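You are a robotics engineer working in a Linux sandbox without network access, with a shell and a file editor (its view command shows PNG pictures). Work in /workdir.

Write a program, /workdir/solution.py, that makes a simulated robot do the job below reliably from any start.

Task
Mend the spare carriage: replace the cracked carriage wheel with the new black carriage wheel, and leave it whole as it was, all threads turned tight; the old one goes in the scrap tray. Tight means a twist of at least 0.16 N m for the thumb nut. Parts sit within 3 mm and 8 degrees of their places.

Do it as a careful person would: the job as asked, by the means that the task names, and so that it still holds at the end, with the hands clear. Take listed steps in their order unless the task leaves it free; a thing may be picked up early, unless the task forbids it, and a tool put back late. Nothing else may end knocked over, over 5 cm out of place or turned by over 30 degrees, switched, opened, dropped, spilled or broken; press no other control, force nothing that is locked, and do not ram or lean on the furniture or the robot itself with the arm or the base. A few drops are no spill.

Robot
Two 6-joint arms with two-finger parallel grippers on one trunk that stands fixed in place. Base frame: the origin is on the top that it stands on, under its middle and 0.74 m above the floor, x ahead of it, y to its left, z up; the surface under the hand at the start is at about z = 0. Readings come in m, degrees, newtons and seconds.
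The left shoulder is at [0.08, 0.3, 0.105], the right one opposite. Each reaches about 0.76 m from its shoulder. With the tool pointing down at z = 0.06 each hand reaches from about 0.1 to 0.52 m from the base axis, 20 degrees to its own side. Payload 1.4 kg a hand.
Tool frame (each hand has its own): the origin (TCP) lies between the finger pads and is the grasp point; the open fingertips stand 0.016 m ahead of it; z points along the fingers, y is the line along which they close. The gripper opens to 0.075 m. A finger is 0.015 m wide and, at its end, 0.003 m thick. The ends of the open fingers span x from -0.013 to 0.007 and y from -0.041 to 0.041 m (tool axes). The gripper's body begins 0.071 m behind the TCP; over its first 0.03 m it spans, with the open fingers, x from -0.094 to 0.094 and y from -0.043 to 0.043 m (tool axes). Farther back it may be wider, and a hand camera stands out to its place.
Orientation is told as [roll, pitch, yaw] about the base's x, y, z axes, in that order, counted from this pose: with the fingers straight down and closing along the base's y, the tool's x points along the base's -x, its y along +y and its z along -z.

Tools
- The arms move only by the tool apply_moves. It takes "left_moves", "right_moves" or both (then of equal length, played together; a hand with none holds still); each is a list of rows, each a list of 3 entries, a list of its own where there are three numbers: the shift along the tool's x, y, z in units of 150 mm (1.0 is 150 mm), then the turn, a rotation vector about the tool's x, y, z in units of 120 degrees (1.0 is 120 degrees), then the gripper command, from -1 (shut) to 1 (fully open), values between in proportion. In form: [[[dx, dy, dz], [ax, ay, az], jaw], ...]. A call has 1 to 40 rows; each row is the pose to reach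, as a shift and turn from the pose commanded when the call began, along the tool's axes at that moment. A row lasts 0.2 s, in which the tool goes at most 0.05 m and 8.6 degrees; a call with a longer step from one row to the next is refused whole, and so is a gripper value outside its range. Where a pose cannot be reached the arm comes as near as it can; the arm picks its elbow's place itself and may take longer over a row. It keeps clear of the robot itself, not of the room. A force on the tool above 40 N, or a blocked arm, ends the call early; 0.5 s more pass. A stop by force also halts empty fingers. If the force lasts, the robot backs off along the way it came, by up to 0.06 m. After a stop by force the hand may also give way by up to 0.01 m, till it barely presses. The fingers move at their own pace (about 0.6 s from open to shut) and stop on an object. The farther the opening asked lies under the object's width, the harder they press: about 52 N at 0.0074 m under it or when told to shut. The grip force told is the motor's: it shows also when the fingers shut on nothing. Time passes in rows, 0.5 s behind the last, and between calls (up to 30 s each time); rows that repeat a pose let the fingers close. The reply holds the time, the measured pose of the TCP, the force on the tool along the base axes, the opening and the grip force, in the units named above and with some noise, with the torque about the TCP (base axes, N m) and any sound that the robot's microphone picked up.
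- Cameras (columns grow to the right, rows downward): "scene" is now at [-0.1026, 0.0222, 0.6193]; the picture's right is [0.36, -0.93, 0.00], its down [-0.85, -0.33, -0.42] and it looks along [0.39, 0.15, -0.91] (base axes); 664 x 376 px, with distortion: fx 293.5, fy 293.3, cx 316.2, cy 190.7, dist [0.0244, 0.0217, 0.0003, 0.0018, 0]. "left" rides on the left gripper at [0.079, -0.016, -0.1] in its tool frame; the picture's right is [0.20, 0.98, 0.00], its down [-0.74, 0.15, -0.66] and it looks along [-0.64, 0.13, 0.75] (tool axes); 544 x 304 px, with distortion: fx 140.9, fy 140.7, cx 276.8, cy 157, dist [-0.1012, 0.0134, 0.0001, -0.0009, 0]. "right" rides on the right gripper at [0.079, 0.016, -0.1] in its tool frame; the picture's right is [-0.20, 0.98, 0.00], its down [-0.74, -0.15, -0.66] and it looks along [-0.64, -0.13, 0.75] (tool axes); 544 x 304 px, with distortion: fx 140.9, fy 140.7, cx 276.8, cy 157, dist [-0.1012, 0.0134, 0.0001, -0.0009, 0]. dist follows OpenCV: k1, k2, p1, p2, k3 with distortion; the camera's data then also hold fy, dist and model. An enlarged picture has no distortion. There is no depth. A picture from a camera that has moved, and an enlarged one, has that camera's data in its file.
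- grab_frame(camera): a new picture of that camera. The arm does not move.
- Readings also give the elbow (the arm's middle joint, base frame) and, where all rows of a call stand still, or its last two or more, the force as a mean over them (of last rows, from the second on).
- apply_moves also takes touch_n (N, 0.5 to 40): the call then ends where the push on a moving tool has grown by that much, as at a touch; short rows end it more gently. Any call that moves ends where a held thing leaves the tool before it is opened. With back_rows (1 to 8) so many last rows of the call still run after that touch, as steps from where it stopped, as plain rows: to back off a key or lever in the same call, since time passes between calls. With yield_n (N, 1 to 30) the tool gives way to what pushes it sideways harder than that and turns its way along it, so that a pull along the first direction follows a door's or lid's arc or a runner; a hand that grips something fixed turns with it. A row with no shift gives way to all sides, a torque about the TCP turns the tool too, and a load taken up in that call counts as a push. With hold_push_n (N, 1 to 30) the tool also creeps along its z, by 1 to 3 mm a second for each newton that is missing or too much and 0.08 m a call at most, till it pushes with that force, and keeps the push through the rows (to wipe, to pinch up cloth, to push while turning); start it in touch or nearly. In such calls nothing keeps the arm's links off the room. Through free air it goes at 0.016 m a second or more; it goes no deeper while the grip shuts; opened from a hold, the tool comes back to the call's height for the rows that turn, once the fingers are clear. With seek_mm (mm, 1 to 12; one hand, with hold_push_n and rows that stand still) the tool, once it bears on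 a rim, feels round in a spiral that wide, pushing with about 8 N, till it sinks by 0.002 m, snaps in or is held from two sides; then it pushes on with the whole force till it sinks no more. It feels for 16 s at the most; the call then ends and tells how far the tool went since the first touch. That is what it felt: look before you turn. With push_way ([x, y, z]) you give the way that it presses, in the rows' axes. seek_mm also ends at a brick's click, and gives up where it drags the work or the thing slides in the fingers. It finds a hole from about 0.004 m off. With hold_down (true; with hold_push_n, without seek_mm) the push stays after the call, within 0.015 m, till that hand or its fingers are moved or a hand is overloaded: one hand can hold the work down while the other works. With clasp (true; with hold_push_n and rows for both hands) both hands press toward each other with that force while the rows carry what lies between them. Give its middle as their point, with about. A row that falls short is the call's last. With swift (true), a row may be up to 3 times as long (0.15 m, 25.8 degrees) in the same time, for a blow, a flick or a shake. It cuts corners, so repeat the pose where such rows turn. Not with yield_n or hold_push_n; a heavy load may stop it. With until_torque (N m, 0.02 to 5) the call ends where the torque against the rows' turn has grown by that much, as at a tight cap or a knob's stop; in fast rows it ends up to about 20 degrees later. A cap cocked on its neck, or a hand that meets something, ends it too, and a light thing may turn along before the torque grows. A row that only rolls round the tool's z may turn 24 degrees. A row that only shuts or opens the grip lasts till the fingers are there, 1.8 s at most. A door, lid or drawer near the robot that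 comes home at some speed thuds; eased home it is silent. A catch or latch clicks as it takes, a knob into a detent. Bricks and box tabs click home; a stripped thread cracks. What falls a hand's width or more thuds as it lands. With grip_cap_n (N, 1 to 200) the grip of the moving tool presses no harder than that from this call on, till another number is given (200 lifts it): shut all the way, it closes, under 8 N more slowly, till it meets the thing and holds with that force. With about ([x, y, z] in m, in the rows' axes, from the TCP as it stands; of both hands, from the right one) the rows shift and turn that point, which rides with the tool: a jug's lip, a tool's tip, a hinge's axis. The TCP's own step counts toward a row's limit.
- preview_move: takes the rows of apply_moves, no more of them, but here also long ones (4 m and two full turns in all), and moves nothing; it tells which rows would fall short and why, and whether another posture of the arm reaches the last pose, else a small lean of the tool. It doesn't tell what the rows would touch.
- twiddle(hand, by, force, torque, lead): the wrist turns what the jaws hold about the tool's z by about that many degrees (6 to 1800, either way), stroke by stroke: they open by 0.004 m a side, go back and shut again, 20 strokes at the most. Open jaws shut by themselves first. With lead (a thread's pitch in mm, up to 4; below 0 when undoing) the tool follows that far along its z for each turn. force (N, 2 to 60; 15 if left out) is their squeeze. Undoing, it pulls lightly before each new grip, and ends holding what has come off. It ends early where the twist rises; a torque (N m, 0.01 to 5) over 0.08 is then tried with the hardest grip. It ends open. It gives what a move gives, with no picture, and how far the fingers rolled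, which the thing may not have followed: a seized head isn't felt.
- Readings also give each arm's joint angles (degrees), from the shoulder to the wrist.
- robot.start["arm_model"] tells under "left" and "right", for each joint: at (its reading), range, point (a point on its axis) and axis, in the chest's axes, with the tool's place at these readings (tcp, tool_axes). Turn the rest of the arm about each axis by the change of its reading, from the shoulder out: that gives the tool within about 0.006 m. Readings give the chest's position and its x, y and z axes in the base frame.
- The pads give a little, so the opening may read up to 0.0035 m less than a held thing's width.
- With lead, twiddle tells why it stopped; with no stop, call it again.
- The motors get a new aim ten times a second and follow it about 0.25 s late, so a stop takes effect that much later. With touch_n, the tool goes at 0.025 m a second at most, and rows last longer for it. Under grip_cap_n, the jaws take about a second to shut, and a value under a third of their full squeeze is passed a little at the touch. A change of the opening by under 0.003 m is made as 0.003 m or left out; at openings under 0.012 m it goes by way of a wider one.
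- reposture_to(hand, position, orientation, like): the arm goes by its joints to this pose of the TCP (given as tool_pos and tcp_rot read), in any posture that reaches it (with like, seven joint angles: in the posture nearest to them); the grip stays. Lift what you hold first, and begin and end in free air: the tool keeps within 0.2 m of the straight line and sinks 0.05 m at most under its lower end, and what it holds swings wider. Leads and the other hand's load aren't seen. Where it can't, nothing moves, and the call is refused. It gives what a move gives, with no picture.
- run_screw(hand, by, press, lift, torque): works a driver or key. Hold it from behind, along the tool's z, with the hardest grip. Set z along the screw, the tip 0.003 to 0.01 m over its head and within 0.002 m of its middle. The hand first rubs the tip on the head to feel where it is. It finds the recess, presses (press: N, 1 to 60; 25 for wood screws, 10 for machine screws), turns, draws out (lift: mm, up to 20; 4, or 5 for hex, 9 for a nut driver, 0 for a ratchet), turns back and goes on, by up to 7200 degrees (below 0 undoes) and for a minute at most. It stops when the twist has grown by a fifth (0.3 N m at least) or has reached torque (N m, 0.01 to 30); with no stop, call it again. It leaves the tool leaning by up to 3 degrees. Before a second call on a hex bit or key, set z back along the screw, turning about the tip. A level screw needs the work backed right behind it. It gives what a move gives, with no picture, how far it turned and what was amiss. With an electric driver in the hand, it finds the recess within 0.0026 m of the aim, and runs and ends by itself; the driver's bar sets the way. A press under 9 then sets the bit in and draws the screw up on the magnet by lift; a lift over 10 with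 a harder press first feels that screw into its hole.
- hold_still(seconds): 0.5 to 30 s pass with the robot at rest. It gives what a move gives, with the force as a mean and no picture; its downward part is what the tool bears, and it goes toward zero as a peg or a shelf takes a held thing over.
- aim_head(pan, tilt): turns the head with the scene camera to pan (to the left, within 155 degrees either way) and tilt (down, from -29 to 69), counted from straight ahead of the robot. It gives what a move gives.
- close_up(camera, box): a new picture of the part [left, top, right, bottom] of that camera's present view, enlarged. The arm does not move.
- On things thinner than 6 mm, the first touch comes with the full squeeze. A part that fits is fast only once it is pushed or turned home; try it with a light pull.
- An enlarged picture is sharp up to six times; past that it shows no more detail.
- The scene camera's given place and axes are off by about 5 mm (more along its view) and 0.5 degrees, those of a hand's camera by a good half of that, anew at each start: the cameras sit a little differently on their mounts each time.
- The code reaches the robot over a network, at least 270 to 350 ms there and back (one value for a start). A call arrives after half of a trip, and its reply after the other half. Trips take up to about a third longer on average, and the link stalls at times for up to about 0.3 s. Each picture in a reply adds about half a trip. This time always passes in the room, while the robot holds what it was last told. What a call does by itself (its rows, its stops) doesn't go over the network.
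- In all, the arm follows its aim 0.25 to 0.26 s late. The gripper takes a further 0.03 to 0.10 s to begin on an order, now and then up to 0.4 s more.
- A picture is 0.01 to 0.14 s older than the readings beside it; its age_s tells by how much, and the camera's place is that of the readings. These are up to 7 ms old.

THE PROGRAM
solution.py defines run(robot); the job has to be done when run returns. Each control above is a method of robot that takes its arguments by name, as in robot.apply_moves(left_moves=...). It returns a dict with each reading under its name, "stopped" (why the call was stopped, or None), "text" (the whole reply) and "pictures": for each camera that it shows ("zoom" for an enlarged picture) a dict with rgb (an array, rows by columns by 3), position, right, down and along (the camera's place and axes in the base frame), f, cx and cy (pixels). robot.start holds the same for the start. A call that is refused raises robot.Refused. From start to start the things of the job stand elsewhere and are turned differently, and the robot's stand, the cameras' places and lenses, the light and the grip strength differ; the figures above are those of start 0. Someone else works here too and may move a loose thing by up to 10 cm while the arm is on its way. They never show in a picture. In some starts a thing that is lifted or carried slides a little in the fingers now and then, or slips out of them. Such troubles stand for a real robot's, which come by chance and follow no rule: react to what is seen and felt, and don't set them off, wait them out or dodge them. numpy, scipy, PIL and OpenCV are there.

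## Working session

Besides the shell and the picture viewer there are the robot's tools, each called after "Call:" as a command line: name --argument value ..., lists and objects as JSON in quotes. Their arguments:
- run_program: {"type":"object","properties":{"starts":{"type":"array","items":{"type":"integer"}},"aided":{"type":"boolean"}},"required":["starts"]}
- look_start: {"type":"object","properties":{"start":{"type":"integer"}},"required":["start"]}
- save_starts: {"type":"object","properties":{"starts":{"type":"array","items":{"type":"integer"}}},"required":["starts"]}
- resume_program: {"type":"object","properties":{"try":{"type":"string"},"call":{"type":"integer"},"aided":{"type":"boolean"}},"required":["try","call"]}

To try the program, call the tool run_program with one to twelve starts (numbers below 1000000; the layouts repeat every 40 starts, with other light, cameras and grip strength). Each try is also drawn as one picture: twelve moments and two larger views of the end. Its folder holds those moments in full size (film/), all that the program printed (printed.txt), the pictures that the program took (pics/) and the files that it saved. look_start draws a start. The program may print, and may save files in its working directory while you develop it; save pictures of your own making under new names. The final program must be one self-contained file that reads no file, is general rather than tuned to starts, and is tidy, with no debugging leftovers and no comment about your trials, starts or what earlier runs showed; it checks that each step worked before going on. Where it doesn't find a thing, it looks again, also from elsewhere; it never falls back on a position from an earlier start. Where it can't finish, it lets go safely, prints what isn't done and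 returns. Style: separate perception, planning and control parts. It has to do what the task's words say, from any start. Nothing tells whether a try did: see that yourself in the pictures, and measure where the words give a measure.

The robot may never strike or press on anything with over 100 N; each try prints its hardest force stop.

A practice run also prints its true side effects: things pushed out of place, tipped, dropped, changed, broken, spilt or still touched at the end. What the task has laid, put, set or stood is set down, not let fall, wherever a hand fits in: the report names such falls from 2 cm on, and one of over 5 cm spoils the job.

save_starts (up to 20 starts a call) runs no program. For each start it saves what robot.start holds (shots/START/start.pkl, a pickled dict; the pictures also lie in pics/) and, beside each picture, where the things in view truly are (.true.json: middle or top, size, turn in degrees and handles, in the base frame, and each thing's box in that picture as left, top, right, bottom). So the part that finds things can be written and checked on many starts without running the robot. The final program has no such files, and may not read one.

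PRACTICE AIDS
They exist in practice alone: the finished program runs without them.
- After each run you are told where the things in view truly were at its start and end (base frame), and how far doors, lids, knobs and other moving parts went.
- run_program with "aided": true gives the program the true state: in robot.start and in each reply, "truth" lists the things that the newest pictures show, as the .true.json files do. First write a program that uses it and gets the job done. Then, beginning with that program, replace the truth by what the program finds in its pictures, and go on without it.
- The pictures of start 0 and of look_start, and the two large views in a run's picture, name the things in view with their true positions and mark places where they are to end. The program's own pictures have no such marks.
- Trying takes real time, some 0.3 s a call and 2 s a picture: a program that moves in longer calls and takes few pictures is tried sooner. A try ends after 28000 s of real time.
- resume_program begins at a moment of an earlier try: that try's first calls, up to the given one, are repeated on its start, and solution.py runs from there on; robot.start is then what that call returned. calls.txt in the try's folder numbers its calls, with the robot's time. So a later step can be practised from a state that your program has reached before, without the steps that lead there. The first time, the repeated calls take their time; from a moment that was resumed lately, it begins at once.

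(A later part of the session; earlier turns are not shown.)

```bash
cd /workdir && cat src/d_scene.py src/e_kin.py
```

```text
# ======================================================================
# Perception: the scene
# ======================================================================

def close_up(robot, camera, wide, points, margin=10, least=90, most=380):
    """An enlarged picture of the part of a camera's view that holds points (in its frame)."""
    size = np.array([wide.width, wide.height], float)
    pixels = np.clip(wide.project(points), 0, size)
    low, high = pixels.min(0) - margin, pixels.max(0) + margin
    half = np.clip(((high - low) / size).max() * size[0], least, most) * size / size[0] / 2
    middle = np.clip((low + high) / 2, half, size - half)
    box = [int(round(v)) for v in (*(middle - half), *(middle + half))]
    return Picture(robot.close_up(camera=camera, box=box)["pictures"]["zoom"])


def on_level(eye, ray, z):
    """Where a ray from the eye meets a height."""
    return eye + ray * (z - eye[2]) / min(ray[2], -1e-6)


class Overview:
    """A picture of the table. 'body' is a model of the robot; 'seeds' are points that mostly show bare table."""

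    BEFORE_THE_TRUNK = np.array([(x, y, 0.0) for x in np.arange(0.09, 0.26, 0.01) for y in np.arange(-0.18, 0.181, 0.01)])

    def __init__(self, picture, camera, body, seeds=BEFORE_THE_TRUNK):
        self.picture, self.to_camera = picture, inverse(camera)
        self.body = placed(body, self.to_camera)
        self.hidden = picture.outline(self.body) > 0
        logs = picture.logs(cv2.GaussianBlur(picture.rgb, (0, 0), 0.8))
        steep = np.hypot(*np.gradient(logs, axis=(0, 1))).max(-1)
        seeds, shown = self.pixels(seeds)
        seeds = tuple(index[shown | ~shown.any()] for index in seeds)
        table = np.median(logs[seeds], 0)
        self.tint = logs - table
        warmth = (self.tint @ (1, 0, -1)) / max(table[0] - table[2], 0.2)
        plain = (np.abs(warmth) < 0.5) & (np.abs(self.tint @ (1, -2, 1)) < 0.13) & ~self.hidden
        plain &= steep < max(0.03, 4.0 * np.median(steep[seeds]))
        self.plain = cv2.morphologyEx(plain.astype(np.uint8), cv2.MORPH_OPEN, np.ones((5, 5), np.uint8)) > 0
        labels = cv2.connectedComponents(self.plain.astype(np.uint8), connectivity=4)[1]
        self.table = self.plain & np.isin(labels, np.flatnonzero(np.bincount(labels[seeds]) > 15))

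    def pixels(self, points):
        """Row and column of points, and whether the picture shows them."""
        points = moved(self.to_camera, points)
        pixels = self.picture.project(points)
        u, v = np.clip(pixels, 0, (self.picture.width - 1, self.picture.height - 1)).round().astype(int).T
        return (v, u), self.picture.inside(pixels) & (points[:, 2] > 0.05) & ~self.hidden[v, u]

    def outline(self, model, margin=0):
        mask = self.picture.outline(placed(model, self.to_camera))
        return cv2.dilate(mask, np.ones((2 * margin + 1,) * 2, np.uint8)) > 0

    def spots(self, kind, known, most=5):
        """Places on the table where a thing of this kind may stand, the likeliest first."""
        weights, step, size, height = kind.look
        cell, corner, cells = 3 * MM, np.array([0.0, -0.75, height]), (275, 500)
        points = corner + cell * np.c_[np.indices(cells).reshape(2, -1).T, np.zeros(np.prod(cells))]
        pixels, shown = self.pixels(points)
        strange = shown & ~(self.plain | self.outline(known + TRUNK, 1))[pixels]
        strength = np.clip((self.tint @ weights - step[0]) / (step[1] - step[0]), 0, 1)[pixels] * strange
        clutter = np.where(shown, strange, 0.5)

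        def mean_between(values, inner, outer):
            steps = np.arange(-int(outer / cell), int(outer / cell) + 1) * cell
            radii = np.hypot(*np.meshgrid(steps, steps))
            ring = ((radii >= inner) & (radii <= outer)).astype(np.float32)
            return cv2.filter2D(values.reshape(cells).astype(np.float32), -1, ring / ring.sum())

        score = mean_between(strength, 0, size) * (1.05 - mean_between(clutter, 1.5 * size + 0.012, 2 * size + 0.03)) ** 2
        score = cv2.GaussianBlur(score, (0, 0), 0.3 * size / cell)
        peaks = np.flatnonzero((score == ndimage.maximum_filter(score, int(3 * size / cell))) & (score > 0.02))
        return list(points[peaks[np.argsort(-score.ravel()[peaks])][:most]] * (1, 1, 0))

    def examine(self, robot, kind, spot, known):
        """Enlarge a spot and fit the kind's model there; gives the fit and the pose on the table."""
        guess = self.to_camera @ upright(spot)
        around = circle_points(kind.radius * 1.25, kind.height / 2, np.linspace(0, 2 * np.pi, 12))
        picture = close_up(robot, "scene", self.picture, moved(guess, around), least=self.picture.width / 6)
        reach = int(min(max(0.017, 0.4 * kind.radius) * picture.focal / guess[2, 3], 75))
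        doubt = spread((0.03, 0.03, 0.006), (0.7, 0.7, 0.01 if kind.round else 8.0))
        fit = Fit(picture, kind.model, guess, doubt, self.body + placed(known, self.to_camera)).solve(reach, kind.turns)
        pose, eye = picture.pose @ fit.pose, picture.pose[:3, 3]
        return fit, upright(on_level(eye, pose[:3, 3] - eye, 0.0), heading(pose))

    def find(self, robot, kind, known, near=None):
        """The fit and pose of a thing of this kind that is not among the known things, or None."""
        spots = self.spots(kind, known)
        if near is not None:
            spots.sort(key=lambda spot: np.linalg.norm(spot - near) > 0.16)
        for spot in spots:
            fit, pose = self.examine(robot, kind, spot, known)
            if fit.share > 0.65 and fit.count >= 0.45 * len(fit.samples(fit.pose, with_hidden=True)):
                return fit, pose
        return None


def palest_post(fit):
    """The post whose wheel is the palest in a fit of the whole carriage: the cracked wheel is not black."""
    picture, shades = fit.picture, []
    canvas = picture.paint(np.zeros_like(fit.covered), placed(fit.model, fit.pose), itertools.count(1))
    for post in POSTS:
        tyre = next(k for k, (_, at) in enumerate(fit.model, 1) if np.allclose(at[:3, 3], (*post, WHEEL_SEAT)))
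        shown = cv2.erode((canvas == tyre).astype(np.uint8), np.ones((3, 3), np.uint8)) > 0
        shades.append(np.median(picture.rgb[shown].mean(1)) if shown.sum() > 10 else 0.0)
    return int(np.argmax(shades))


class Room:
    """What the overviews show of the room: where the table is free, and what stands on it.

    Where the table does not show, something is taken to stand, as tall as it may be.
    """

    CELL, CORNER, CELLS = 0.01, np.array([-0.15, -0.85, 0.0]), (111, 171, 41)

    def __init__(self, overviews, known):
        points = self.CORNER + self.CELL * np.indices(self.CELLS).reshape(3, -1).T
        clear, taken, free = (np.zeros(self.CELLS, bool) for _ in range(3))
        for view in overviews:
            pixels, shown = view.pixels(points)
            explained = view.outline(known + TRUNK, 5)
            plain = cv2.dilate(view.plain.astype(np.uint8), np.ones((5, 5), np.uint8)) > 0
            clear |= (shown & (plain | explained)[pixels]).reshape(self.CELLS)
            free |= (shown & view.table[pixels]).reshape(self.CELLS)
            taken |= shown.reshape(self.CELLS)
        solid = taken[..., :1] & ~np.logical_or.accumulate(clear, 2)
        self.distances = self.CELL * (ndimage.distance_transform_edt(~solid) - ndimage.distance_transform_edt(solid))
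        self.elbow_room = self.CELL * ndimage.distance_transform_edt(free[..., 0])

    def clearance(self, points):
        """How far points are from whatever stands in the room; below zero within it."""
        cells = np.moveaxis((points - self.CORNER) / self.CELL, -1, 0)
        return ndimage.map_coordinates(self.distances, cells, order=1, mode="nearest")

    def elbow_room_at(self, points):
        """How far the bare table reaches round points."""
        cells = np.moveaxis((points - self.CORNER)[..., :2] / self.CELL, -1, 0)
        return ndimage.map_coordinates(self.elbow_room, cells, order=1)

    def free_spots(self, radius):
        """Places on the table with that much bare table all round."""
        cells = 2 * np.argwhere(self.elbow_room[::2, ::2] > radius)
        return self.CORNER + self.CELL * np.c_[cells, np.zeros(len(cells))]


class Part:
    """A loose thing. 'seat' is its place in the carriage's frame, 'lift' how far it stands over that.

    'place' is "carriage", "table", "tray", "hand", "astray" (tipped, or on something else) or "lost";
    'pose' is where it was last known to be.
    """

    def __init__(self, kind, seat=None):
        self.kind, self.seat, self.pose, self.lift, self.tight = kind, seat, None, 0.0, True
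        self.place = "lost" if seat is None else "carriage"


class Bench:
    """Where the things are, as far as that is known."""

    def __init__(self):
        self.carriage, self.room, self.shunned = None, None, []
        self.tray, self.new_wheel = Part(TRAY_KIND), Part(NEW_WHEEL_KIND)
        self.nuts, self.top_plate = self.on_posts([NUT_KIND] * 3, NUT_SEAT), Part(TOP_PLATE_KIND, shift(z=TOP_PLATE_SEAT))
        self.cracked_wheel, self.spacer, self.parts = None, None, []

    @staticmethod
    def on_posts(kinds, z):
        return [Part(kind, shift(*post, z)) for kind, post in zip(kinds, POSTS)]

    def set_carriage(self, pose, cracked_post):
        wheels = self.on_posts([CRACKED_WHEEL_KIND if k == cracked_post else NEW_WHEEL_KIND for k in range(3)], WHEEL_SEAT)
        spacers = self.on_posts([SPACER_KIND] * 3, SPACER_SEAT)
        self.carriage, self.cracked_wheel, self.spacer = pose, wheels[cracked_post], spacers[cracked_post]
        self.new_wheel.seat = self.cracked_wheel.seat
        self.parts = [self.tray, self.new_wheel, *wheels, *spacers, self.top_plate, *self.nuts]

    def pose_of(self, part):
        return self.carriage @ shift(z=part.lift) @ part.seat if part.place == "carriage" else part.pose

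    def over_nest(self, points, margin=0.0):
        """Whether any of the points is over the carriage's nest."""
        return bool(self.parts) and (np.abs(moved(inverse(self.carriage), points)[:, :2]) < NEST_HALF + margin).all(1).any()

    def carriage_model(self, unsure=None, without=None):
        """The carriage as it is now, in its own frame; the edges of an unsure part are not to be trusted."""
        def model(part):
            faint = part is unsure or part.kind in (SPACER_KIND, CRACKED_WHEEL_KIND)
            return masked(part.kind.model) if faint else part.kind.model

        return make_carriage([(model(part), shift(z=part.lift) @ part.seat) for part in self.parts
                              if part.place == "carriage" and part is not without])

    def things(self, without=None, hollow=False):
        """A model of all that is known on the table; 'hollow' gives the tray as its walls."""
        model = placed(NEST + self.carriage_model(without=without), self.carriage) if self.parts else []
        for part in self.parts:
            if part.place in ("table", "tray", "astray") and part is not without:
                model += placed(TRAY_WALLS if hollow and part is self.tray else part.kind.model, part.pose)
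        return model


# ======================================================================
# Planning: the arm's chain
# ======================================================================

class Chain:
    """Kinematics of one arm over its six moving joints, in the base frame; takes stacks of postures too."""

    def __init__(self, start, side):
        model = start["arm_model"][side]
        chest = frame(np.array(start["chest axes"], float).T, start["chest position"])
        self.moving = [i for i, (low, high) in enumerate(model["range"]) if high > low]
        self.rest = np.array(model["at"], float)[self.moving]
        self.low, self.high = np.array(model["range"], float)[self.moving].T
        self.points = moved(chest, model["point"])[self.moving]
        self.axes = unit(np.array(model["axis"])[self.moving] @ chest[:3, :3].T)
        axes = Rotation.from_matrix(np.array(model["tool_axes"]).T).as_matrix()
        self.tool = chest @ frame(axes, model["tcp"])
        self.foot = self.points[0, :2]

    def links(self, joints):
        """How each link has moved from the model's posture, and where its joint is."""
        turns = rotations(self.axes * np.radians(joints - self.rest)[..., None])
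        links = np.zeros(turns.shape[:-2] + (4, 4))
        links[..., :3, :3], links[..., 3, 3] = turns, 1.0
        links[..., :3, 3] = self.points - (turns @ self.points[..., None])[..., 0]
        for k in range(1, len(self.axes)):
            links[..., k, :, :] = links[..., k - 1, :, :] @ links[..., k, :, :]
        return links, (links[..., :3, :3] @ self.points[..., None])[..., 0] + links[..., :3, 3]

    def pose(self, joints):
        return self.links(joints)[0][..., -1, :, :] @ self.tool

    def pose_and_slopes(self, joints):
        """The tool's pose, and its shift (m) and turn (radians) for a degree of each joint."""
        links, points = self.links(joints)
        pose = links[..., -1, :, :] @ self.tool
        axes = (links[..., :3, :3] @ self.axes[..., None])[..., 0]
        slopes = np.concatenate([np.cross(axes, pose[..., None, :3, 3] - points), axes], -1)
        return pose, np.radians(np.swapaxes(slopes, -1, -2))

    def seed(self, target):
        """The model's posture, swung round toward a target."""
        joints = np.zeros(target.shape[:-2] + (1,)) + self.rest
        way = bearing(target[..., :2, 3] - self.foot) - bearing(self.tool[:2, 3] - self.foot)
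        joints[..., 0] += wrapped(way) * np.sign(self.axes[0, 2])
        return joints

    def joints_for(self, target, seed=None, lever=0.1, margin=0.0):
        """The joints nearest to a pose, and how far that falls short (turns weighed by 'lever')."""
        low, high, scale = self.low + margin, self.high - margin, np.r_[1, 1, 1, lever, lever, lever]
        joints = np.clip(self.seed(target) if seed is None else np.zeros(target.shape[:-2] + (1,)) + seed, low, high)

        def step_for(slopes, miss):
            across = np.swapaxes(slopes, -1, -2)
            return np.linalg.solve(across @ slopes + 1e-9 * np.eye(6), across @ miss[..., None])[..., 0]

        for _ in range(25):
            pose, slopes = self.pose_and_slopes(joints)
            miss, slopes = pose_error(target, pose) * scale, slopes * scale[:, None]
            step = step_for(slopes, miss)
            stuck = ((joints <= low) & (step < 0)) | ((joints >= high) & (step > 0))
            if stuck.any():
                step = step_for(slopes * ~stuck[..., None, :], miss)
            size = np.abs(step).max(-1, keepdims=True)
            if size.max() < 2e-3:
                break
            joints = np.clip(joints + step / np.maximum(1.0, size / 25.0), low, high)
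        return joints, np.linalg.norm(miss, axis=-1)

    def aloft(self, swing):
        """A raised, drawn-in posture that leaves the table in view, swung round to a heading."""
        return self.joints_for(upright((*self.foot, 0.35), swing) @ shift(0.26) @ spin("y", -50) @ frame(FINGERS_DOWN))[0]

    def bones(self, joints):
        """The ends of the arm's links, from the table to the back of the hand."""
        links, points = self.links(joints)
        back = (links[..., -1, :, :] @ self.tool @ shift(*BACK_OF_HAND))[..., None, :3, 3]
        return np.concatenate([points, back], -2)

    def body(self, joints):
        """A rough model of the whole arm."""
        ball = unit([p for p in itertools.product((-1, 0, 1), repeat=3) if any(p)])
        bones = self.bones(joints)
        balls = bones[:, None] + LINK_RADIUS * ball
        links = [Piece(np.vstack(ends)) for ends in zip(balls, balls[1:])] + [Piece(bones[2] + ELBOW_RADIUS * ball)]
        return model_of(*links) + placed(model_of(*HAND_BODY), self.pose(joints))
```

```bash
cd /workdir && cat src/f_plan.py
```

```text
# ======================================================================
# Planning: grips, places and routes
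# ======================================================================
# Far places are reached with the fingers leaning outward, about the line along
# which they close; the pads then still lie flat on an upright part.

LEANS = (0, 5, 10, 15, 20, 25, 30, 35, 40, -10, -20)
YAW_STEP = 15
YAWS = np.arange(-135, 136, YAW_STEP)
OVER_POSTS = POST_TOP + 14 * MM


def grip_on(kind, lean, turn=0.0):
    """The tool's pose in a part's frame."""
    angle = np.radians(lean)
    beyond = (kind.point[2] - kind.tip - 6 * MM * abs(np.sin(angle))) / np.cos(angle)
    return upright(kind.point, turn) @ spin("y", -lean) @ frame(FINGERS_DOWN) @ shift(z=beyond - FINGERTIP)


def raised(pose, height):
    return shift(z=height) @ pose


def rise_for(pose, on_post):
    """How far a part is lifted straight up from a pose."""
    return max(OVER_POSTS - pose[2, 3], 0.024) if on_post else 0.04


def finger_points(opening):
    """Points on the fingers' outsides, from the tips up."""
    sections = ((16, -6, 6, 3), (3, -16, 8, 6), (-11, -27, 9, 8.5), (-35, -48, 10, 16), (-60, -70, 12, 25))
    return np.array([(x * MM, side * (opening / 2 + thick * MM), z * MM) for z, x0, x1, thick in sections
                     for x in np.linspace(x0, x1, 3) for side in (1, -1)])


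def body_points():
    """Points on the hand's body and camera."""
    grids = [np.linspace(low, high, np.ceil((high - low) / (0.025, 0.025, 0.06)).astype(int)[k] + 1)[:, k]
             for low, high in ((box.hull.min(0), box.hull.max(0)) for box in HAND_BODY[:2]) for k in range(3)]
    return np.array([point for box in (grids[:3], grids[3:]) for point in itertools.product(*box)])


BODY_POINTS = body_points()


class Boxes:
    """The pieces of a model as boxes, to keep clear of."""

    def __init__(self, model):
        spans = [(piece.hull.min(0), piece.hull.max(0), at) for piece, at in model if len(piece.hull)]
        self.into = [inverse(at @ frame(pos=(low + high) / 2)) for low, high, at in spans]
        self.halves = [(high - low) / 2 for low, high, _ in spans]

    def clearance(self, points):
        least = np.full(points.shape[:-1], 1.0)
        for into, half in zip(self.into, self.halves):
            out = np.abs(moved(into, points)) - half
            least = np.minimum(least, np.linalg.norm(np.maximum(out, 0), axis=-1) + np.minimum(out.max(-1), 0))
        return least


def shortfall(clearance, wanted):
    """By what share the least clearance of each set of points falls short of the wanted one."""
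    return np.maximum(0.0, 1.0 - clearance.min(-1) / wanted)


class Transfer:
    """How an arm is to move a part: its grip, and the part's poses at the start and at the end."""

    def __init__(self, cost, arm, grip, start, end):
        self.cost, self.arm, self.grip, self.start, self.end = cost, arm, grip, start, end


class Strokes:
    """How a nut is to be turned: with what lean, and between which headings (the first is the lower)."""

    def __init__(self, lean, low, high):
        self.lean, self.low, self.high, self.middle = lean, low, high, (low + high) / 2
        self.grip = grip_on(NUT_KIND, lean)


class Planner:
    """Plans for one arm that handles a part (or none), while the other arm rests."""

    def __init__(self, bench, arm, other, part=None):
        self.bench, self.arm, self.part = bench, arm, part
        self.boxes = Boxes(bench.things(without=part, hollow=True) + TRUNK)
        bones, tool = other.chain.bones(other.rest), other.chain.pose(other.rest)
        self.other = spatial.cKDTree(np.vstack([np.linspace(a, b, 6) for a, b in zip(bones, bones[1:])]
                                               + [moved(tool, BODY_POINTS[::4]), tool[None, :3, 3]]))

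    def outward(self, pose):
        return bearing(pose[:2, 3] - self.arm.chain.foot)

    def crowding(self, joints, points):
        """How near the arm comes to the room and to the other arm; 'points' are those of its hand."""
        wrist = self.arm.chain.bones(joints)[:, 3:]
        room = self.bench.room
        near_room = np.concatenate([room.clearance(points), room.clearance(wrist) - LINK_RADIUS], 1)
        near_arm = np.concatenate([self.other.query(points[:, ::3])[0], self.other.query(wrist)[0] - LINK_RADIUS], 1)
        return 1.5 * shortfall(near_room, 0.03) + 20.0 * shortfall(near_arm - LINK_RADIUS, 0.03) ** 2

    def grip_costs(self, poses, grip, on_post):
        """The cost of holding the part with a grip at each pose and above it; infinite if that cannot be."""
        tools = np.array(poses) @ grip
        joints, short = self.arm.joints_for(tools, margin=3.0)
        above = self.arm.joints_for(raised(tools, rise_for(poses[0], on_post) - 8 * MM), joints, margin=1.0)[1]
        costs, good = np.full(len(tools), np.inf), (short < 0.3 * MM) & (above < 0.3 * MM)
        if good.any():
            tools, joints = tools[good], joints[good]
            body, fingers = moved(tools, BODY_POINTS), moved(tools, finger_points(self.part.kind.opening))
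            near_body = np.minimum(self.boxes.clearance(body), body[..., 2])
            near_fingers = self.boxes.clearance(fingers[:, 12:] if on_post else fingers)
            costs[good] = (8.0 * shortfall(near_body, 0.02) ** 2 + 8.0 * shortfall(near_fingers, 0.01) ** 2
                           + self.crowding(joints, np.concatenate([body, fingers], 1)) + (joints[:, -1] / 90.0) ** 2
                           + np.where(np.minimum(near_body.min(1), near_fingers.min(1) + 3 * MM) < 3 * MM, np.inf, 0.0))
        return costs

    def ways_to_hold(self, pose, yaws=YAWS):
        """A round part may be thought of as turned any way."""
        return [upright(pose[:3, 3], self.outward(pose) + yaw) for yaw in yaws] if self.part.kind.round else [pose]

    def transfer(self, starts, ends, extra_costs, to_post=False, leans=LEANS):
        """The best way from one of the start poses to one of the end poses, or None."""
        best, kind = None, self.part.kind
        for lean, turn in itertools.product(leans, (0,) if kind.round else (0, 180)):
            grip, cost = grip_on(kind, lean, turn), 0.3 * (lean / 10.0) ** 2
            if best is not None and cost > best.cost:
                continue
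            taking = self.grip_costs(starts, grip, self.part.place == "carriage")
            if np.isfinite(taking).any():
                putting = self.grip_costs(ends, grip, to_post) + extra_costs
                cost += taking.min() + putting.min()
                if np.isfinite(cost) and (best is None or cost < best.cost):
                    best = Transfer(cost, self.arm, grip, starts[np.argmin(taking)], ends[np.argmin(putting)])
        return best

    def delivery(self, grip, ends, extra_costs, to_post):
        """The best of the end poses for a part that is held already, or None."""
        costs = self.grip_costs(ends, grip, to_post) + extra_costs
        return Transfer(costs.min(), self.arm, grip, None, ends[np.argmin(costs)]) if np.isfinite(costs.min()) else None

    def strokes(self):
        """The best lean and span for turning the part, a nut, on its post, or None."""
        seat = self.bench.carriage @ self.part.seat
        poses, choices = self.ways_to_hold(seat), []
        for lean in LEANS[:6]:
            costs = self.grip_costs(poses, grip_on(NUT_KIND, lean), True)
            for steps in (3, 4, 6, 8, 10, 12):
                spans = np.lib.stride_tricks.sliding_window_view(costs, steps + 1)
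                totals = 0.6 * spans.mean(1) + 0.4 * spans.max(1) + 0.3 * (lean / 10.0) ** 2 + 24.0 / steps
                choices += [(total, lean, k, k + steps) for k, total in enumerate(totals)]
        cost, lean, low, high = min(choices)
        return Strokes(lean, *(self.outward(seat) + YAWS[[low, high]])) if np.isfinite(cost) else None

    def places_in_tray(self):
        """Poses on the tray's floor, and their costs."""
        offsets = [(x * 22 * MM, y * 14 * MM) for x in (0, -1, 1) for y in (0, -1, 1)]
        ways = [(way, 15.0 * np.hypot(*offset)) for offset in offsets
                for way in self.ways_to_hold(self.bench.tray.pose @ shift(*offset, TRAY_FLOOR), YAWS[5:-5:2])]
        return [pose for pose, _ in ways], np.array([cost for _, cost in ways])

    def places_on_table(self, taker, shunned):
        """Poses on bare table, handy for the arm that takes the part from there, and their costs."""
        kind, bench = self.part.kind, self.bench
        spots = bench.room.free_spots(0.6 * kind.radius + 0.012)
        costs = 3.0 * np.linalg.norm(spots - bench.carriage[:3, 3], axis=1)
        for arm in (self.arm, taker):
            reach = np.linalg.norm(spots[:, :2] - arm.chain.foot, axis=1)
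            costs += (np.maximum(0.0, np.abs(reach - 0.29) - 0.05) / 0.08) ** 2
        spots, costs = spots[costs < 10.0], costs[costs < 10.0]
        turns = np.array((0, -45, 45) if kind.round else (0, -30, 30, -60, 60, -90, 90))
        poses = np.tile(np.eye(4), (len(spots), len(turns), 1, 1))
        poses[..., :3, :3] = rotations(np.radians(bearing(spots[:, :2] - taker.chain.foot)[:, None] + turns)[..., None] * UP)
        poses[..., :3, 3] = spots[:, None]
        points = moved(poses, kind.footprint)
        keep_off = Boxes(bench.things(without=self.part) + TRUNK + shunned)
        room = np.minimum(keep_off.clearance(points), bench.room.elbow_room_at(points) + 0.01).min(-1)
        costs = costs[:, None] + (turns / 60.0) ** 2 + 4.0 * np.maximum(0.0, 1.0 - room / 0.06) ** 2
        costs[room < 0.02] = np.inf
        chosen = []
        for k in np.argsort(costs.min(1))[:np.isfinite(costs.min(1)).sum()]:
            if len(chosen) < 14 and (np.linalg.norm(spots[chosen] - spots[k], axis=1) > 0.035).all():
                chosen.append(k)
        usable = np.isfinite(costs[chosen])
        return list(poses[chosen][usable]), costs[chosen][usable]

    def route(self, goal, opening, load=()):
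        """Postures that lead to a pose of the tool, clear of everything; 'load' are points in the tool's frame."""
        arm, points = self.arm, np.vstack([BODY_POINTS, finger_points(opening), np.reshape(load, (-1, 3))])
        ends = np.array([arm.joints, arm.joints_for(goal, lever=0.03)[0]])
        tools, routes = arm.tool_at(ends), []
        for height, pull in itertools.product((0.0, 0.11, 0.15, 0.2), (0.0, 0.06, 0.13)):
            corners, away = tools.copy(), tools[:, :2, 3] - arm.chain.foot
            reach = np.linalg.norm(away, axis=1, keepdims=True)
            corners[:, :2, 3] -= unit(away) * np.clip(reach - max(0.2, reach.max() - 2 * pull), 0.0, 2 * pull)
            corners[:, 2, 3] = np.maximum(corners[:, 2, 3], height)
            stops = [ends[0], *arm.joints_for(corners, ends, lever=0.03, margin=1.0)[0], ends[1]]
            postures = np.vstack([np.linspace(a, b, self.rows_between(a, b) + 1)[1:] for a, b in zip(stops, stops[1:])]
                                 + [ends[1]])
            swept = moved(arm.tool_at(postures), points)
            near = np.minimum(self.boxes.clearance(swept), swept[..., 2])
            routes.append((0.05 * len(postures) + (6.0 * shortfall(near, 0.02) ** 2 + self.crowding(postures, swept)).sum(),
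                           postures))
        return min(routes, key=lambda item: item[0])[1]

    def rows_between(self, a, b):
        distance, angle = gap(self.arm.chain.pose(a), self.arm.chain.pose(b))
        return int(np.ceil(max(distance / 0.02, angle / 7.0, np.abs(a - b).max() / 7.0) - 0.02))
```

```bash
cd /workdir && cat src/g_arm.py
```

```text
# ======================================================================
# Control: one arm
# ======================================================================

class Trouble(Exception):
    """A step did not work."""


class Drift:
    """Learns how far the tool truly lies from where it is read.

    A Gaussian process: offsets of the joints, the tool and the base, a part that
    varies smoothly with the posture, and a part that fades as the joints move on.
    """

    JOINT_OFFSETS = np.array([1.0, 1.5, 1.5, 2.0, 2.0, 4.0])
    BY_POSTURE = np.diag(spread(1.2 * MM, 0.2) ** 2)
    FADING = np.diag(spread(0.6 * MM, 0.1) ** 2)
    POSTURE_SPAN = np.array([30.0, 25.0, 35.0, 35.0, 30.0, 80.0])
    MEMORY = 90

    def __init__(self, chain):
        self.chain, self.records, self.travel = chain, [], 0.0

    def causes(self, joints):
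        """What each of the steady offsets does to the tool's pose."""
        pose, slopes = self.chain.pose_and_slopes(joints)
        tool = np.zeros_like(slopes)
        tool[..., :3, :3] = tool[..., 3:, 3:] = pose[..., :3, :3]
        base = np.zeros_like(slopes[..., :3]) + np.eye(6)[:, :3] * 6 * MM
        return np.concatenate([slopes * self.JOINT_OFFSETS, tool * spread(2 * MM, 0.7), base], -1)

    def nearness(self, joints):
        return np.exp(-0.5 * (((self.joints - joints[..., None, :]) / self.POSTURE_SPAN) ** 2).sum(-1))

    def freshness(self, travel):
        return np.exp(-np.abs(self.travels - np.asarray(travel)[..., None]) / 25.0)

    def add(self, joints, error, covariance):
        self.records = self.records[1 - self.MEMORY:] + [(joints, self.travel, error, covariance)]
        self.joints, self.travels, errors, covariances = (np.array(column) for column in zip(*self.records))
        causes = np.vstack(self.causes(self.joints))
        matrix = (causes @ causes.T + np.kron(self.nearness(self.joints), self.BY_POSTURE)
                  + np.kron(self.freshness(self.travels), self.FADING)
                  + linalg.block_diag(*(covariances + np.diag(spread(0.1 * MM, 0.05) ** 2))))
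        weights = np.linalg.solve(matrix, errors.ravel())
        self.offsets, self.weights = causes.T @ weights, weights.reshape(-1, 6)

    def error(self, joints):
        if not self.records:
            return np.zeros(np.shape(joints))
        return (self.causes(joints) @ self.offsets + self.nearness(joints) @ self.weights @ self.BY_POSTURE
                + self.freshness(self.travel) @ self.weights @ self.FADING)


class Arm:
    """Moves one arm in true poses, making up for its joints' friction and its readings' drift."""

    FULL_OPENING, SHUT = 0.075, 0.0
    ROW_SHIFT, ROW_TURN, CALL_ROWS = 0.046, 8.3, 40
    JOINT_PACES = np.array([0.35, 0.3, 0.4, 0.5, 0.8, 1.0])

    def __init__(self, robot, side):
        self.robot, self.side, self.chain = robot, side, Chain(robot.start, side)
        self.drift, self.joints = Drift(self.chain), self.chain.rest
        self.take_reading(robot.start)
        self.aim, self.jaw, self.in_step = self.read, 1.0, False
        self.play, self.sag = np.zeros(6), np.zeros(6)
        self.wide = Picture(robot.start["pictures"][side])
        self.mount, self.calibrated = inverse(self.read) @ self.wide.pose, False
        self.rest = self.chain.aloft(bearing(self.read[:2, 3] - self.chain.foot))

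    # ---- state

    def take_reading(self, reply):
        def value(name):
            return reply[self.side + "_" + name]

        self.stopped = reply.get("stopped")
        self.read = frame(Rotation.from_euler("xyz", value("tcp_rot"), degrees=True).as_matrix() @ FINGERS_DOWN,
                          value("tool_pos"))
        self.angles = [float(angle) for angle in value("joint angles")]
        joints = self.chain.joints_for(self.read, np.array(self.angles)[self.chain.moving])[0]
        self.drift.travel += np.abs(joints - self.joints).sum()
        self.joints, self.opening, self.twist = joints, value("opening"), value("torque")[2]

    @property
    def tool(self):
        """The true pose of the tool, as far as it is known."""
        return corrected(self.read, self.drift.error(self.joints))

    @property
    def camera(self):
        return self.tool @ self.mount

    def tool_at(self, joints):
        return corrected(self.chain.pose(joints), self.drift.error(joints))

    def joints_for(self, tool, seed=None, **options):
        """The joint readings that bring the tool truly to a pose, and how far they fall short."""
        joints, short = self.chain.joints_for(tool, seed, **options)
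        for _ in range(2 if self.drift.records else 0):
            joints, short = self.chain.joints_for(corrected(tool, -self.drift.error(joints)), joints, **options)
        return joints, short

    def postures_for(self, tools):
        """Postures for a series of poses, each reached from the one before."""
        postures = [self.joints]
        for first in range(0, len(tools), 4):
            postures += list(self.joints_for(np.array(tools[first:first + 4]), postures[-1])[0])
        return postures[1:]

    def lag(self, joints):
        """How far each joint trails its command; it grows with the weight that the joint bears."""
        reach = np.linalg.norm(self.chain.pose(joints)[:2, 3] - self.chain.foot)
        shoulder, elbow = (np.interp(reach, (0.2, 0.33, 0.43, 0.55), lags)
                           for lags in ((0.7, 0.97, 1.22, 1.6), (0.75, 0.8, 1.05, 1.1)))
        return np.array([0.38, shoulder, elbow, 0.75, 0.6, 0.7])

    # ---- commands: lists of joint postures, one a row

    def lead(self, postures):
        """Commands that take the joints through postures, each ahead of its joint by the joint's lag."""
        commands, last, lag = [], self.joints, self.lag(postures[-1])
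        for joints in postures:
            self.play = np.clip(self.play + 8.0 * (joints - last), -lag, lag)
            commands.append(joints + self.play)
            last = joints
        return commands

    def paced(self, postures, pace):
        """The way through postures in rows in which the wrist turns by 'pace' at most, the heavy joints by less."""
        way = np.array([self.joints, *postures])
        times = np.r_[0.0, np.cumsum((np.abs(np.diff(way, axis=0)) / (pace * self.JOINT_PACES)).max(1))]
        rows = np.linspace(0.0, times[-1], int(times[-1]) + 2)[1:]
        return np.array([np.interp(rows, times, angles) for angles in way.T]).T

    def tremor(self, end, rows, first=None):
        """Commands that shake off the joints' friction with a fading tremor at a posture, or on the way to it."""
        first = end if first is None else first
        sizes = np.linspace(2.8, 0.7, rows) * (-1) ** np.arange(rows)
        sizes[0] /= 2
        shares = np.minimum(1.0, np.arange(1, rows + 1) / (0.6 * rows))
        swing, self.play = self.lag(end) * (1, 1, -1, -1, 1, 1), np.zeros(6)
        return [first + share * (end - first) + size * swing for share, size in zip(shares, sizes)] + [end]

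    def send(self, commands, opening=None, **options):
        """Set the fingers, then play the commands. False if the robot stopped early."""
        if len(commands) and not self.in_step:
            if opening is not None:
                self.send([], opening)
            self.get_in_step()
        poses, last, pace = [], self.aim, 3 if options.get("swift") else 1
        if opening is not None:
            self.jaw = float(np.clip(2 * opening / self.FULL_OPENING - 1, -1, 1))
            poses.append(last)
        for pose in self.chain.pose(np.array(commands) + self.sag) if len(commands) else ():
            distance, angle = gap(last, pose)
            parts = int(max(distance / self.ROW_SHIFT, angle / self.ROW_TURN) / pace) + 1
            poses += [between(last, pose, k / parts) for k in range(1, parts + 1)]
            last = pose
        for first in range(0, len(poses), self.CALL_ROWS):
            batch = poses[first:first + self.CALL_ROWS]
            twists = [to_twist(inverse(self.aim) @ pose).round(7) for pose in batch]
            moves = [[(twist[:3] / 0.15).tolist(), (np.degrees(twist[3:]) / 120).tolist(), self.jaw] for twist in twists]
            reply = self.robot.apply_moves(**{self.side + "_moves": moves}, **options)
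            self.take_reading(reply)
            self.aim = batch[-1]
            if self.stopped or "out of reach" in reply["text"]:
                self.aim, self.play, self.in_step = self.read, np.zeros(6), False
                return not self.stopped and first + self.CALL_ROWS >= len(poses)
        return True

    def get_in_step(self):
        """Give the arm an absolute command where it stands, so that later relative ones are exact."""
        aim = self.read
        angles = Rotation.from_matrix(aim[:3, :3] @ FINGERS_DOWN).as_euler("xyz", degrees=True)
        try:
            self.take_reading(self.robot.reposture_to(hand=self.side, position=aim[:3, 3].tolist(),
                                                      orientation=angles.tolist(), like=self.angles))
        except self.robot.Refused:
            return
        self.aim, self.in_step = aim, not self.stopped

    # ---- moves

    def move(self, commands, opening=None, **options):
        """A move that is meant to run to its end."""
        if not self.send(commands, opening, **options):
            raise Trouble(self.stopped or "a pose is out of reach")

    def line(self, tool, pace=6 * MM, start=None):
        """Postures along a straight line; 'pace' is the way of one row."""
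        start = self.tool if start is None else start
        distance, angle = gap(start, tool)
        rows = int(max(distance / pace, angle / 6.0)) + 1
        return self.postures_for([between(start, tool, k / rows) for k in range(1, rows + 1)])

    def glide(self, tool, pace=6 * MM, start=None, opening=None):
        self.move(self.lead(self.line(tool, pace, start)), opening)

    def settle(self, tool, rows=12):
        """In free air, go to a pose and come to rest there; learns how the joints hang back."""
        postures = self.line(tool)
        self.move(self.lead(postures) + self.tremor(postures[-1], rows))
        miss = postures[-1] - self.joints
        if np.abs(miss).max() > 2.0:
            self.in_step = False
        else:
            self.sag = np.clip(self.sag + 0.35 * np.clip(miss, -0.6, 0.6), -1.5, 1.5)

    def press(self, tool, start, rows=20):
        """Tremble on the way to a pose that may lie beyond what the hand touches."""
        first, end = self.postures_for([start, tool])
        self.move(self.tremor(end, rows, first))

    # ---- the hand camera

    def close_up(self, points, margin=10):
        """An enlarged picture round points given in the camera's frame."""
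        points = points[points[:, 2] > 0.25 * np.linalg.norm(points, axis=1)]
        if not len(points):
            raise Trouble("the thing to look at is out of the hand camera's view")
        return close_up(self.robot, self.side, self.wide, points, margin)

    def calibrate(self):
        """Find how the camera sits on the hand from the fingertips' outlines."""
        if not self.calibrated:
            guess = inverse(self.mount)
            tips = np.array([(0.0, side * self.opening / 2, z) for side in (1, -1) for z in (-10 * MM, FINGERTIP)])
            fit = Fit(self.close_up(moved(guess, tips), 14), make_fingertips(self.opening), guess, spread(4 * MM, 0.3))
            if fit.solve(30, scales=(0.96, 1.0, 1.04)).share > 0.85:
                self.mount, self.calibrated = inverse(fit.pose), True

    def learn_pose(self, fit, thing, doubt=np.zeros(6)):
        """Take in a fit of a thing whose pose is known up to a doubt: it tells where the tool truly is."""
        tool = thing @ inverse(fit.pose) @ inverse(self.mount)
        lever = moved(inverse(thing), tool[:3, 3])
        spreading = np.kron(np.eye(2), thing[:3, :3]) @ np.block(
            [[np.eye(3), np.cross(np.eye(3), lever).T], [np.zeros((3, 3)), np.eye(3)]])
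        covariance = 2.0 * fit.covariance + np.diag(doubt ** 2)
        self.drift.add(self.joints, pose_error(tool, self.read), spreading @ covariance @ spreading.T)
```

```bash
cd /workdir && cat src/h_worker.py
```

```text
# ======================================================================
# Control: handling the parts
# ======================================================================

class Worker:
    """What one arm can do at the bench. 'part' is what it holds, 'hold' that part's pose in the tool's frame."""

    FREE_LIFT = POST_SHOULDER - NUT_SEAT
    SNUG_TWIST, TIGHT_TWIST = 0.2, 0.33
    CAREFUL, BRISK = 7.5, 16.0
    NUDGES = [(0.0, 0.0)] * 5 + [(radius * np.cos(angle), radius * np.sin(angle)) for radius in (1.2 * MM, 2.4 * MM)
                                 for angle in np.radians([0, 180, 60, 240, 120, 300])]

    def __init__(self, bench, arm, other):
        self.bench, self.arm, self.other, self.eye = bench, arm, other, Eye(bench, arm)
        self.part, self.hold = None, None

    def planner(self, part=None):
        return Planner(self.bench, self.arm, self.other, part)

    @property
    def load(self):
        return placed(self.part.kind.model, self.arm.tool @ self.hold) if self.part else []

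    # ---- moving about

    def rise(self, height, pace=5 * MM):
        self.arm.glide(raised(self.arm.tool, height), pace)

    def get_clear(self):
        """Go straight up until the fingers and what they hold are free of the posts and the table."""
        tool = self.arm.tool
        points = moved(tool, finger_points(self.arm.opening)[:6])
        if self.part is not None:
            points = np.vstack([points, moved(tool @ self.hold, self.part.kind.hull)])
        over_carriage = self.bench.parts and (np.abs(moved(inverse(self.bench.carriage), points)[:, :2]) < NEST_HALF).all(1).any()
        missing = (OVER_POSTS if over_carriage else TRAY_RIM + 10 * MM) - points[:, 2].min()
        if missing > 8 * MM:
            self.rise(missing, 5 * MM if self.part is None else 3 * MM)

    def travel(self, tool, opening=None):
        arm = self.arm
        self.get_clear()
        load = moved(self.hold, self.part.kind.hull[::3]) if self.part else ()
        postures = self.planner(self.part).route(tool, arm.opening if opening is None else opening, load)
        arm.move(arm.lead(postures), opening)

    def rest(self):
        if np.abs(self.arm.joints - self.arm.rest).max() > 5.0:
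            self.travel(self.arm.tool_at(self.arm.rest), None if self.part else Arm.FULL_OPENING)

    def recover(self):
        """Note if the held part is gone, open an empty hand, and get clear."""
        arm, part = self.arm, self.part
        if part is not None:
            arm.send([], Arm.SHUT)
            if not self.grips(part.kind):
                self.part, part.place, part.pose = None, "lost", arm.tool @ self.hold
        if self.part is None and arm.jaw == -1.0:
            arm.move([], max(arm.opening + 0.015, 0.04))
        self.get_clear()

    def look_at(self, part, near):
        """Measure where a part stands relative to the hand."""
        if part.place == "carriage":
            self.eye.carriage(unsure=part if part.kind is NUT_KIND else None)
        elif not self.eye.locate(part, self.load, near):
            part.place = "lost"
            raise Trouble(f"the {part.kind.name} is not where it was")

    def close_in(self, part, grip, yaw):
        """Bring the open fingers round a part; a round one is thought of as having that heading."""
        def goal(height=0.0):
            pose = self.bench.pose_of(part)
            return raised(upright(pose[:3, 3], yaw if part.kind.round else heading(pose)) @ grip, height)

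        arm, on_post = self.arm, part.place == "carriage"
        height = rise_for(self.bench.pose_of(part), on_post)
        if on_post and not self.eye.knows_carriage:
            self.travel(goal(height + 0.03), part.kind.opening)
            self.look_at(part, False)
        self.travel(goal(height), part.kind.opening)
        self.look_at(part, False)
        arm.glide(goal(0.6 * height))
        for _ in range(5):
            self.look_at(part, True)
            arm.settle(goal())
            if gap(arm.tool, goal())[0] < 2 * MM:
                return
        if gap(arm.tool, goal())[0] > 4 * MM:
            raise Trouble(f"the fingers do not get round the {part.kind.name}")

    # ---- taking and putting

    def grips(self, kind):
        return -4.5 * MM < self.arm.opening - kind.width < 2 * MM

    def check_hold(self):
        """Measure how the part lies in the fingers."""
        if not self.grips(self.part.kind):
            raise Trouble(f"the {self.part.kind.name} is not held properly")
        self.hold = self.eye.hold_on(self.part.kind, self.hold)

    def pull_free(self, part):
        """Pull lightly on a gripped part on its post; False if the carriage comes along with it."""
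        arm = self.arm
        start, read, level = arm.tool, arm.read[2, 3], self.eye.height_over_carriage(part)
        for height in np.arange(5.0, 18.0, 3.0) * MM:
            arm.glide(raised(start, height), 1.5 * MM)
            risen = arm.read[2, 3] - read
            if risen > 2.5 * MM:
                if self.eye.height_over_carriage(part) - level > max(1.8 * MM, 0.5 * risen):
                    return True
                if risen > 3.5 * MM:
                    break
        arm.glide(raised(start, -2 * MM), 1.5 * MM)
        return False

    def lift_off(self, part, yaw):
        """Lift a gripped part clear; False if it is still fast on its post."""
        arm, on_post = self.arm, part.place == "carriage"
        pose = self.bench.pose_of(part)
        pose = upright(pose[:3, 3], yaw if part.kind.round else heading(pose))
        hold = self.eye.hold_on(part.kind, inverse(arm.tool) @ pose)
        if on_post and not self.pull_free(part):
            return False
        self.part, self.hold, part.place = part, hold, "hand"
        arm.glide(raised(pose, rise_for(pose, on_post)) @ inverse(hold), 3 * MM if on_post else 5 * MM)
        return True

    def take(self, part, transfer):
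        """Grip a part and lift it clear."""
        self.close_in(part, transfer.grip, heading(transfer.start))
        self.arm.move([], Arm.SHUT)
        if not self.grips(part.kind):
            raise Trouble(f"the fingers did not close on the {part.kind.name}")
        if not self.lift_off(part, heading(transfer.start)):
            raise Trouble(f"the {part.kind.name} does not come off its post")

    def release(self, place):
        """Ease the press and open the fingers."""
        part, arm = self.part, self.arm
        arm.glide(arm.tool)
        pose = arm.tool @ self.hold
        arm.move([], part.kind.opening)
        self.part, part.place = None, place
        return pose

    def set_down(self, end, place):
        """Stand the held part on the table or in the tray."""
        part, arm, tray = self.part, self.arm, self.bench.tray
        self.travel(raised(end, 0.045) @ inverse(self.hold))
        self.check_hold()
        if place == "tray":
            within = inverse(tray.pose) @ end
            self.look_at(tray, False)
            end = tray.pose @ within
        aim = end @ inverse(self.hold)
        arm.glide(raised(aim, 0.03))
        arm.settle(raised(aim, 10 * MM), 8)
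        for depth in np.array([3.0, 7.0, 12.0]) * MM:
            before = arm.tool[2, 3]
            arm.glide(raised(aim, -depth), 2 * MM)
            above = arm.tool[2, 3] - aim[2, 3]
            if above < 1.5 * MM or (above < 8 * MM and before - arm.tool[2, 3] < 1.5 * MM):
                break
        if above > 8 * MM:
            self.bench.shunned += placed(part.kind.model, end)
            raise Trouble(f"something is in the way of the {part.kind.name}")
        pose = self.release(place)
        part.pose = upright((*pose[:2, 3], end[2, 3]), heading(pose))
        self.rise(0.02)
        if not self.eye.locate(part, near=True) and place == "table":
            part.place = "lost"
            raise Trouble(f"the {part.kind.name} is not seen where it was put")

    def fit_on(self, end):
        """Thread the held part onto its post and slide it down; a nut stops where the thread begins."""
        part, arm = self.part, self.arm
        end, bias = inverse(self.bench.carriage) @ end, np.zeros(3)
        floor = POST_SHOULDER if part.kind is NUT_KIND else end[2, 3]

        def aim(z, nudge=(0.0, 0.0)):
            pose = upright((*(end[:2, 3] + bias[:2] + nudge), z), heading(end) + bias[2])
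            return self.bench.carriage @ pose @ inverse(self.hold)

        def measure():
            self.eye.carriage(self.load)
            self.check_hold()
            return inverse(self.bench.carriage) @ arm.tool @ self.hold

        self.travel(aim(OVER_POSTS + (0.0 if self.eye.knows_carriage else 0.03)))
        measure()
        arm.settle(aim(POST_TOP + 6 * MM))
        level = measure()[2, 3]
        for nudge in self.NUDGES:
            arm.press(aim(min(level, POST_TOP) - 8 * MM, nudge), aim(min(level, POST_TOP) + 3 * MM, nudge))
            pose = measure()
            level = pose[2, 3]
            if floor + 2 * MM < level < POST_SHOULDER - 2.5 * MM:
                arm.glide(aim(floor + 2 * MM), 2.5 * MM)
                arm.press(aim(floor - 4 * MM), aim(floor + 2 * MM), 10)
                pose = measure()
                level = pose[2, 3]
            miss = np.r_[end[:2, 3] + nudge - pose[:2, 3], 0.0 if part.kind.round else wrapped(heading(end) - heading(pose))]
            if level < floor + 2 * MM and np.linalg.norm(end[:2, 3] - pose[:2, 3]) < 3 * MM:
                break
            bias += 0.4 * miss
        else:
            raise Trouble(f"the {part.kind.name} does not go onto its post")
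        self.release("carriage")
        part.lift = floor - end[2, 3]
        self.rise(rise_for(self.bench.pose_of(part), True))
        self.eye.carriage(unsure=part)
        seat = self.bench.pose_of(part)
        pose = self.eye.part(part.kind, seat, spread((0.5 * MM, 0.5 * MM, 4 * MM), (2.0, 2.0, 0.01 if part.kind.round else 1.0)))
        if pose is None or gap(pose, seat)[0] > 3 * MM:
            part.place, part.pose = "lost", seat
            raise Trouble(f"the {part.kind.name} is not seen in its place")

    # ---- turning the thumb nuts

    def arc(self, nut, strokes, start, end, pace, climb=0.0, press=0.0):
        """Commands that take the hand round a nut from one heading to another, up by 'climb' and bearing down by 'press'."""
        shares = np.linspace(0.0, 1.0, int(abs(end - start) / 5.0) + 2)[1:]
        foot = self.bench.pose_of(nut)[:3, 3] - press * UP
        tools = [upright(foot + share * climb * UP, start + share * (end - start)) @ strokes.grip for share in shares]
        return self.arm.lead(self.arm.paced(self.arm.postures_for(tools), pace))

    def turn(self, nut, strokes, start, end, pace, **options):
        """Grip the nut and turn it, following its thread. False if the twist ended that early."""
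        arm = self.arm
        climb = np.clip(nut.lift + PITCH * (end - start) / 360.0, 0.0, self.FREE_LIFT) - nut.lift
        press = (4 * MM if end < start else 1.5 * MM) * (nut.lift > self.FREE_LIFT - 1.2 * PITCH)
        commands = self.arc(nut, strokes, start, end, pace, climb, press)
        whole = arm.send(commands, Arm.SHUT, swift=pace > Arm.ROW_TURN, **options)
        if not self.grips(NUT_KIND) or not (whole or options):
            raise Trouble(arm.stopped or "the fingers lost the thumb nut")
        nut.lift += climb if whole else 0.0
        return whole

    def swing_back(self, nut, strokes, end):
        """Open the fingers and take them round the nut to a heading."""
        arm = self.arm
        start = strokes.middle + wrapped(heading(arm.tool @ inverse(strokes.grip)) - strokes.middle)
        commands = self.arc(nut, strokes, start, end, 1.2 * self.BRISK)
        arm.move(commands + commands[-1:], NUT_KIND.opening, swift=True)
        goal = upright(self.bench.pose_of(nut)[:3, 3], end) @ strokes.grip
        if np.linalg.norm((arm.tool - goal)[:3, 3] * (1, 1, 1.3)) > 5 * MM:
            arm.settle(goal, 8)

    def review(self, nut, bias):
        """Set the count of a nut's turns right by how high the nut is seen; 'bias' is that measure's error."""
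        seen = self.eye.lift_of(nut) - bias
        trust = 0.5 if abs(seen - nut.lift) < PITCH else 1.0
        nut.lift = float(np.clip(nut.lift + trust * (seen - nut.lift), 0.0, self.FREE_LIFT))

    def unscrew(self, nut, strokes):
        """Turn a nut off its thread and lift it away; the fingers never let go of it once it may be loose."""
        self.close_in(nut, strokes.grip, strokes.low)
        span, bias = strokes.high - strokes.low, self.eye.lift_of(nut) if nut.tight else 0.5 * MM
        for count in range(1, int(14 * 360 / span)):
            to_go = 360 * (self.FREE_LIFT - nut.lift) / PITCH
            last = to_go < 0.6 * span
            if last:
                self.turn(nut, strokes, strokes.low, strokes.high, self.CAREFUL, until_torque=self.SNUG_TWIST)
                if self.lift_off(nut, heading(self.arm.tool @ inverse(strokes.grip))):
                    return
            else:
                end = strokes.low + min(span, to_go - 0.45 * span)
                self.turn(nut, strokes, strokes.low, end, self.CAREFUL if nut.tight else self.BRISK)
            nut.tight = False
            self.swing_back(nut, strokes, strokes.low)
            if count % 4 == 0 or last or span < to_go < 2 * span:
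                self.review(nut, bias)
        raise Trouble("the thumb nut does not come loose")

    def tighten(self, nut, strokes, friction):
        """Turn on in small steps until the twist, less the joints' own friction, is ample."""
        arm, yaw = self.arm, strokes.high
        arm.move([], Arm.SHUT)
        while yaw > strokes.low + 4.0 and self.grips(NUT_KIND):
            step = 4.0 if yaw == strokes.high or arm.twist - friction < 0.5 * self.TIGHT_TWIST else 2.0
            commands = self.arc(nut, strokes, yaw, yaw - step, 2.0)
            arm.move(commands + commands[-1:] * 2)
            yaw -= step
            if arm.twist - friction >= self.TIGHT_TWIST:
                return self.grips(NUT_KIND)
        return False

    def screw_down(self, nut, strokes):
        """Turn a nut down its thread and tight; one that binds high up is backed off first."""
        self.close_in(nut, strokes.grip, strokes.high)
        span, frictions, binds = strokes.high - strokes.low, [], 0
        for count in range(1, int(16 * 360 / span)):
            brisk = count > 1 and not binds and nut.lift > 2 * PITCH
            free = self.turn(nut, strokes, strokes.high, strokes.low, self.BRISK if brisk else self.CAREFUL,
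                             until_torque=self.SNUG_TWIST)
            frictions, binds = frictions + [self.arm.twist] * free, 0 if free else binds + 1
            if binds > 2 and nut.lift > 2 * PITCH:
                self.swing_back(nut, strokes, strokes.low)
                self.turn(nut, strokes, strokes.low, strokes.high, self.CAREFUL)
            self.swing_back(nut, strokes, strokes.high)
            if count % 3 == 0 or binds:
                self.review(nut, 0.4 * MM)
            if binds and nut.lift <= 2 * PITCH:
                nut.tight = self.tighten(nut, strokes, max(np.median(frictions or [0.1]), 0.0))
                if nut.tight:
                    self.arm.move([], NUT_KIND.opening)
                    nut.lift, self.arm.in_step = 0.0, False
                    return
                self.swing_back(nut, strokes, strokes.high)
        raise Trouble("the thumb nut does not get tight")
```

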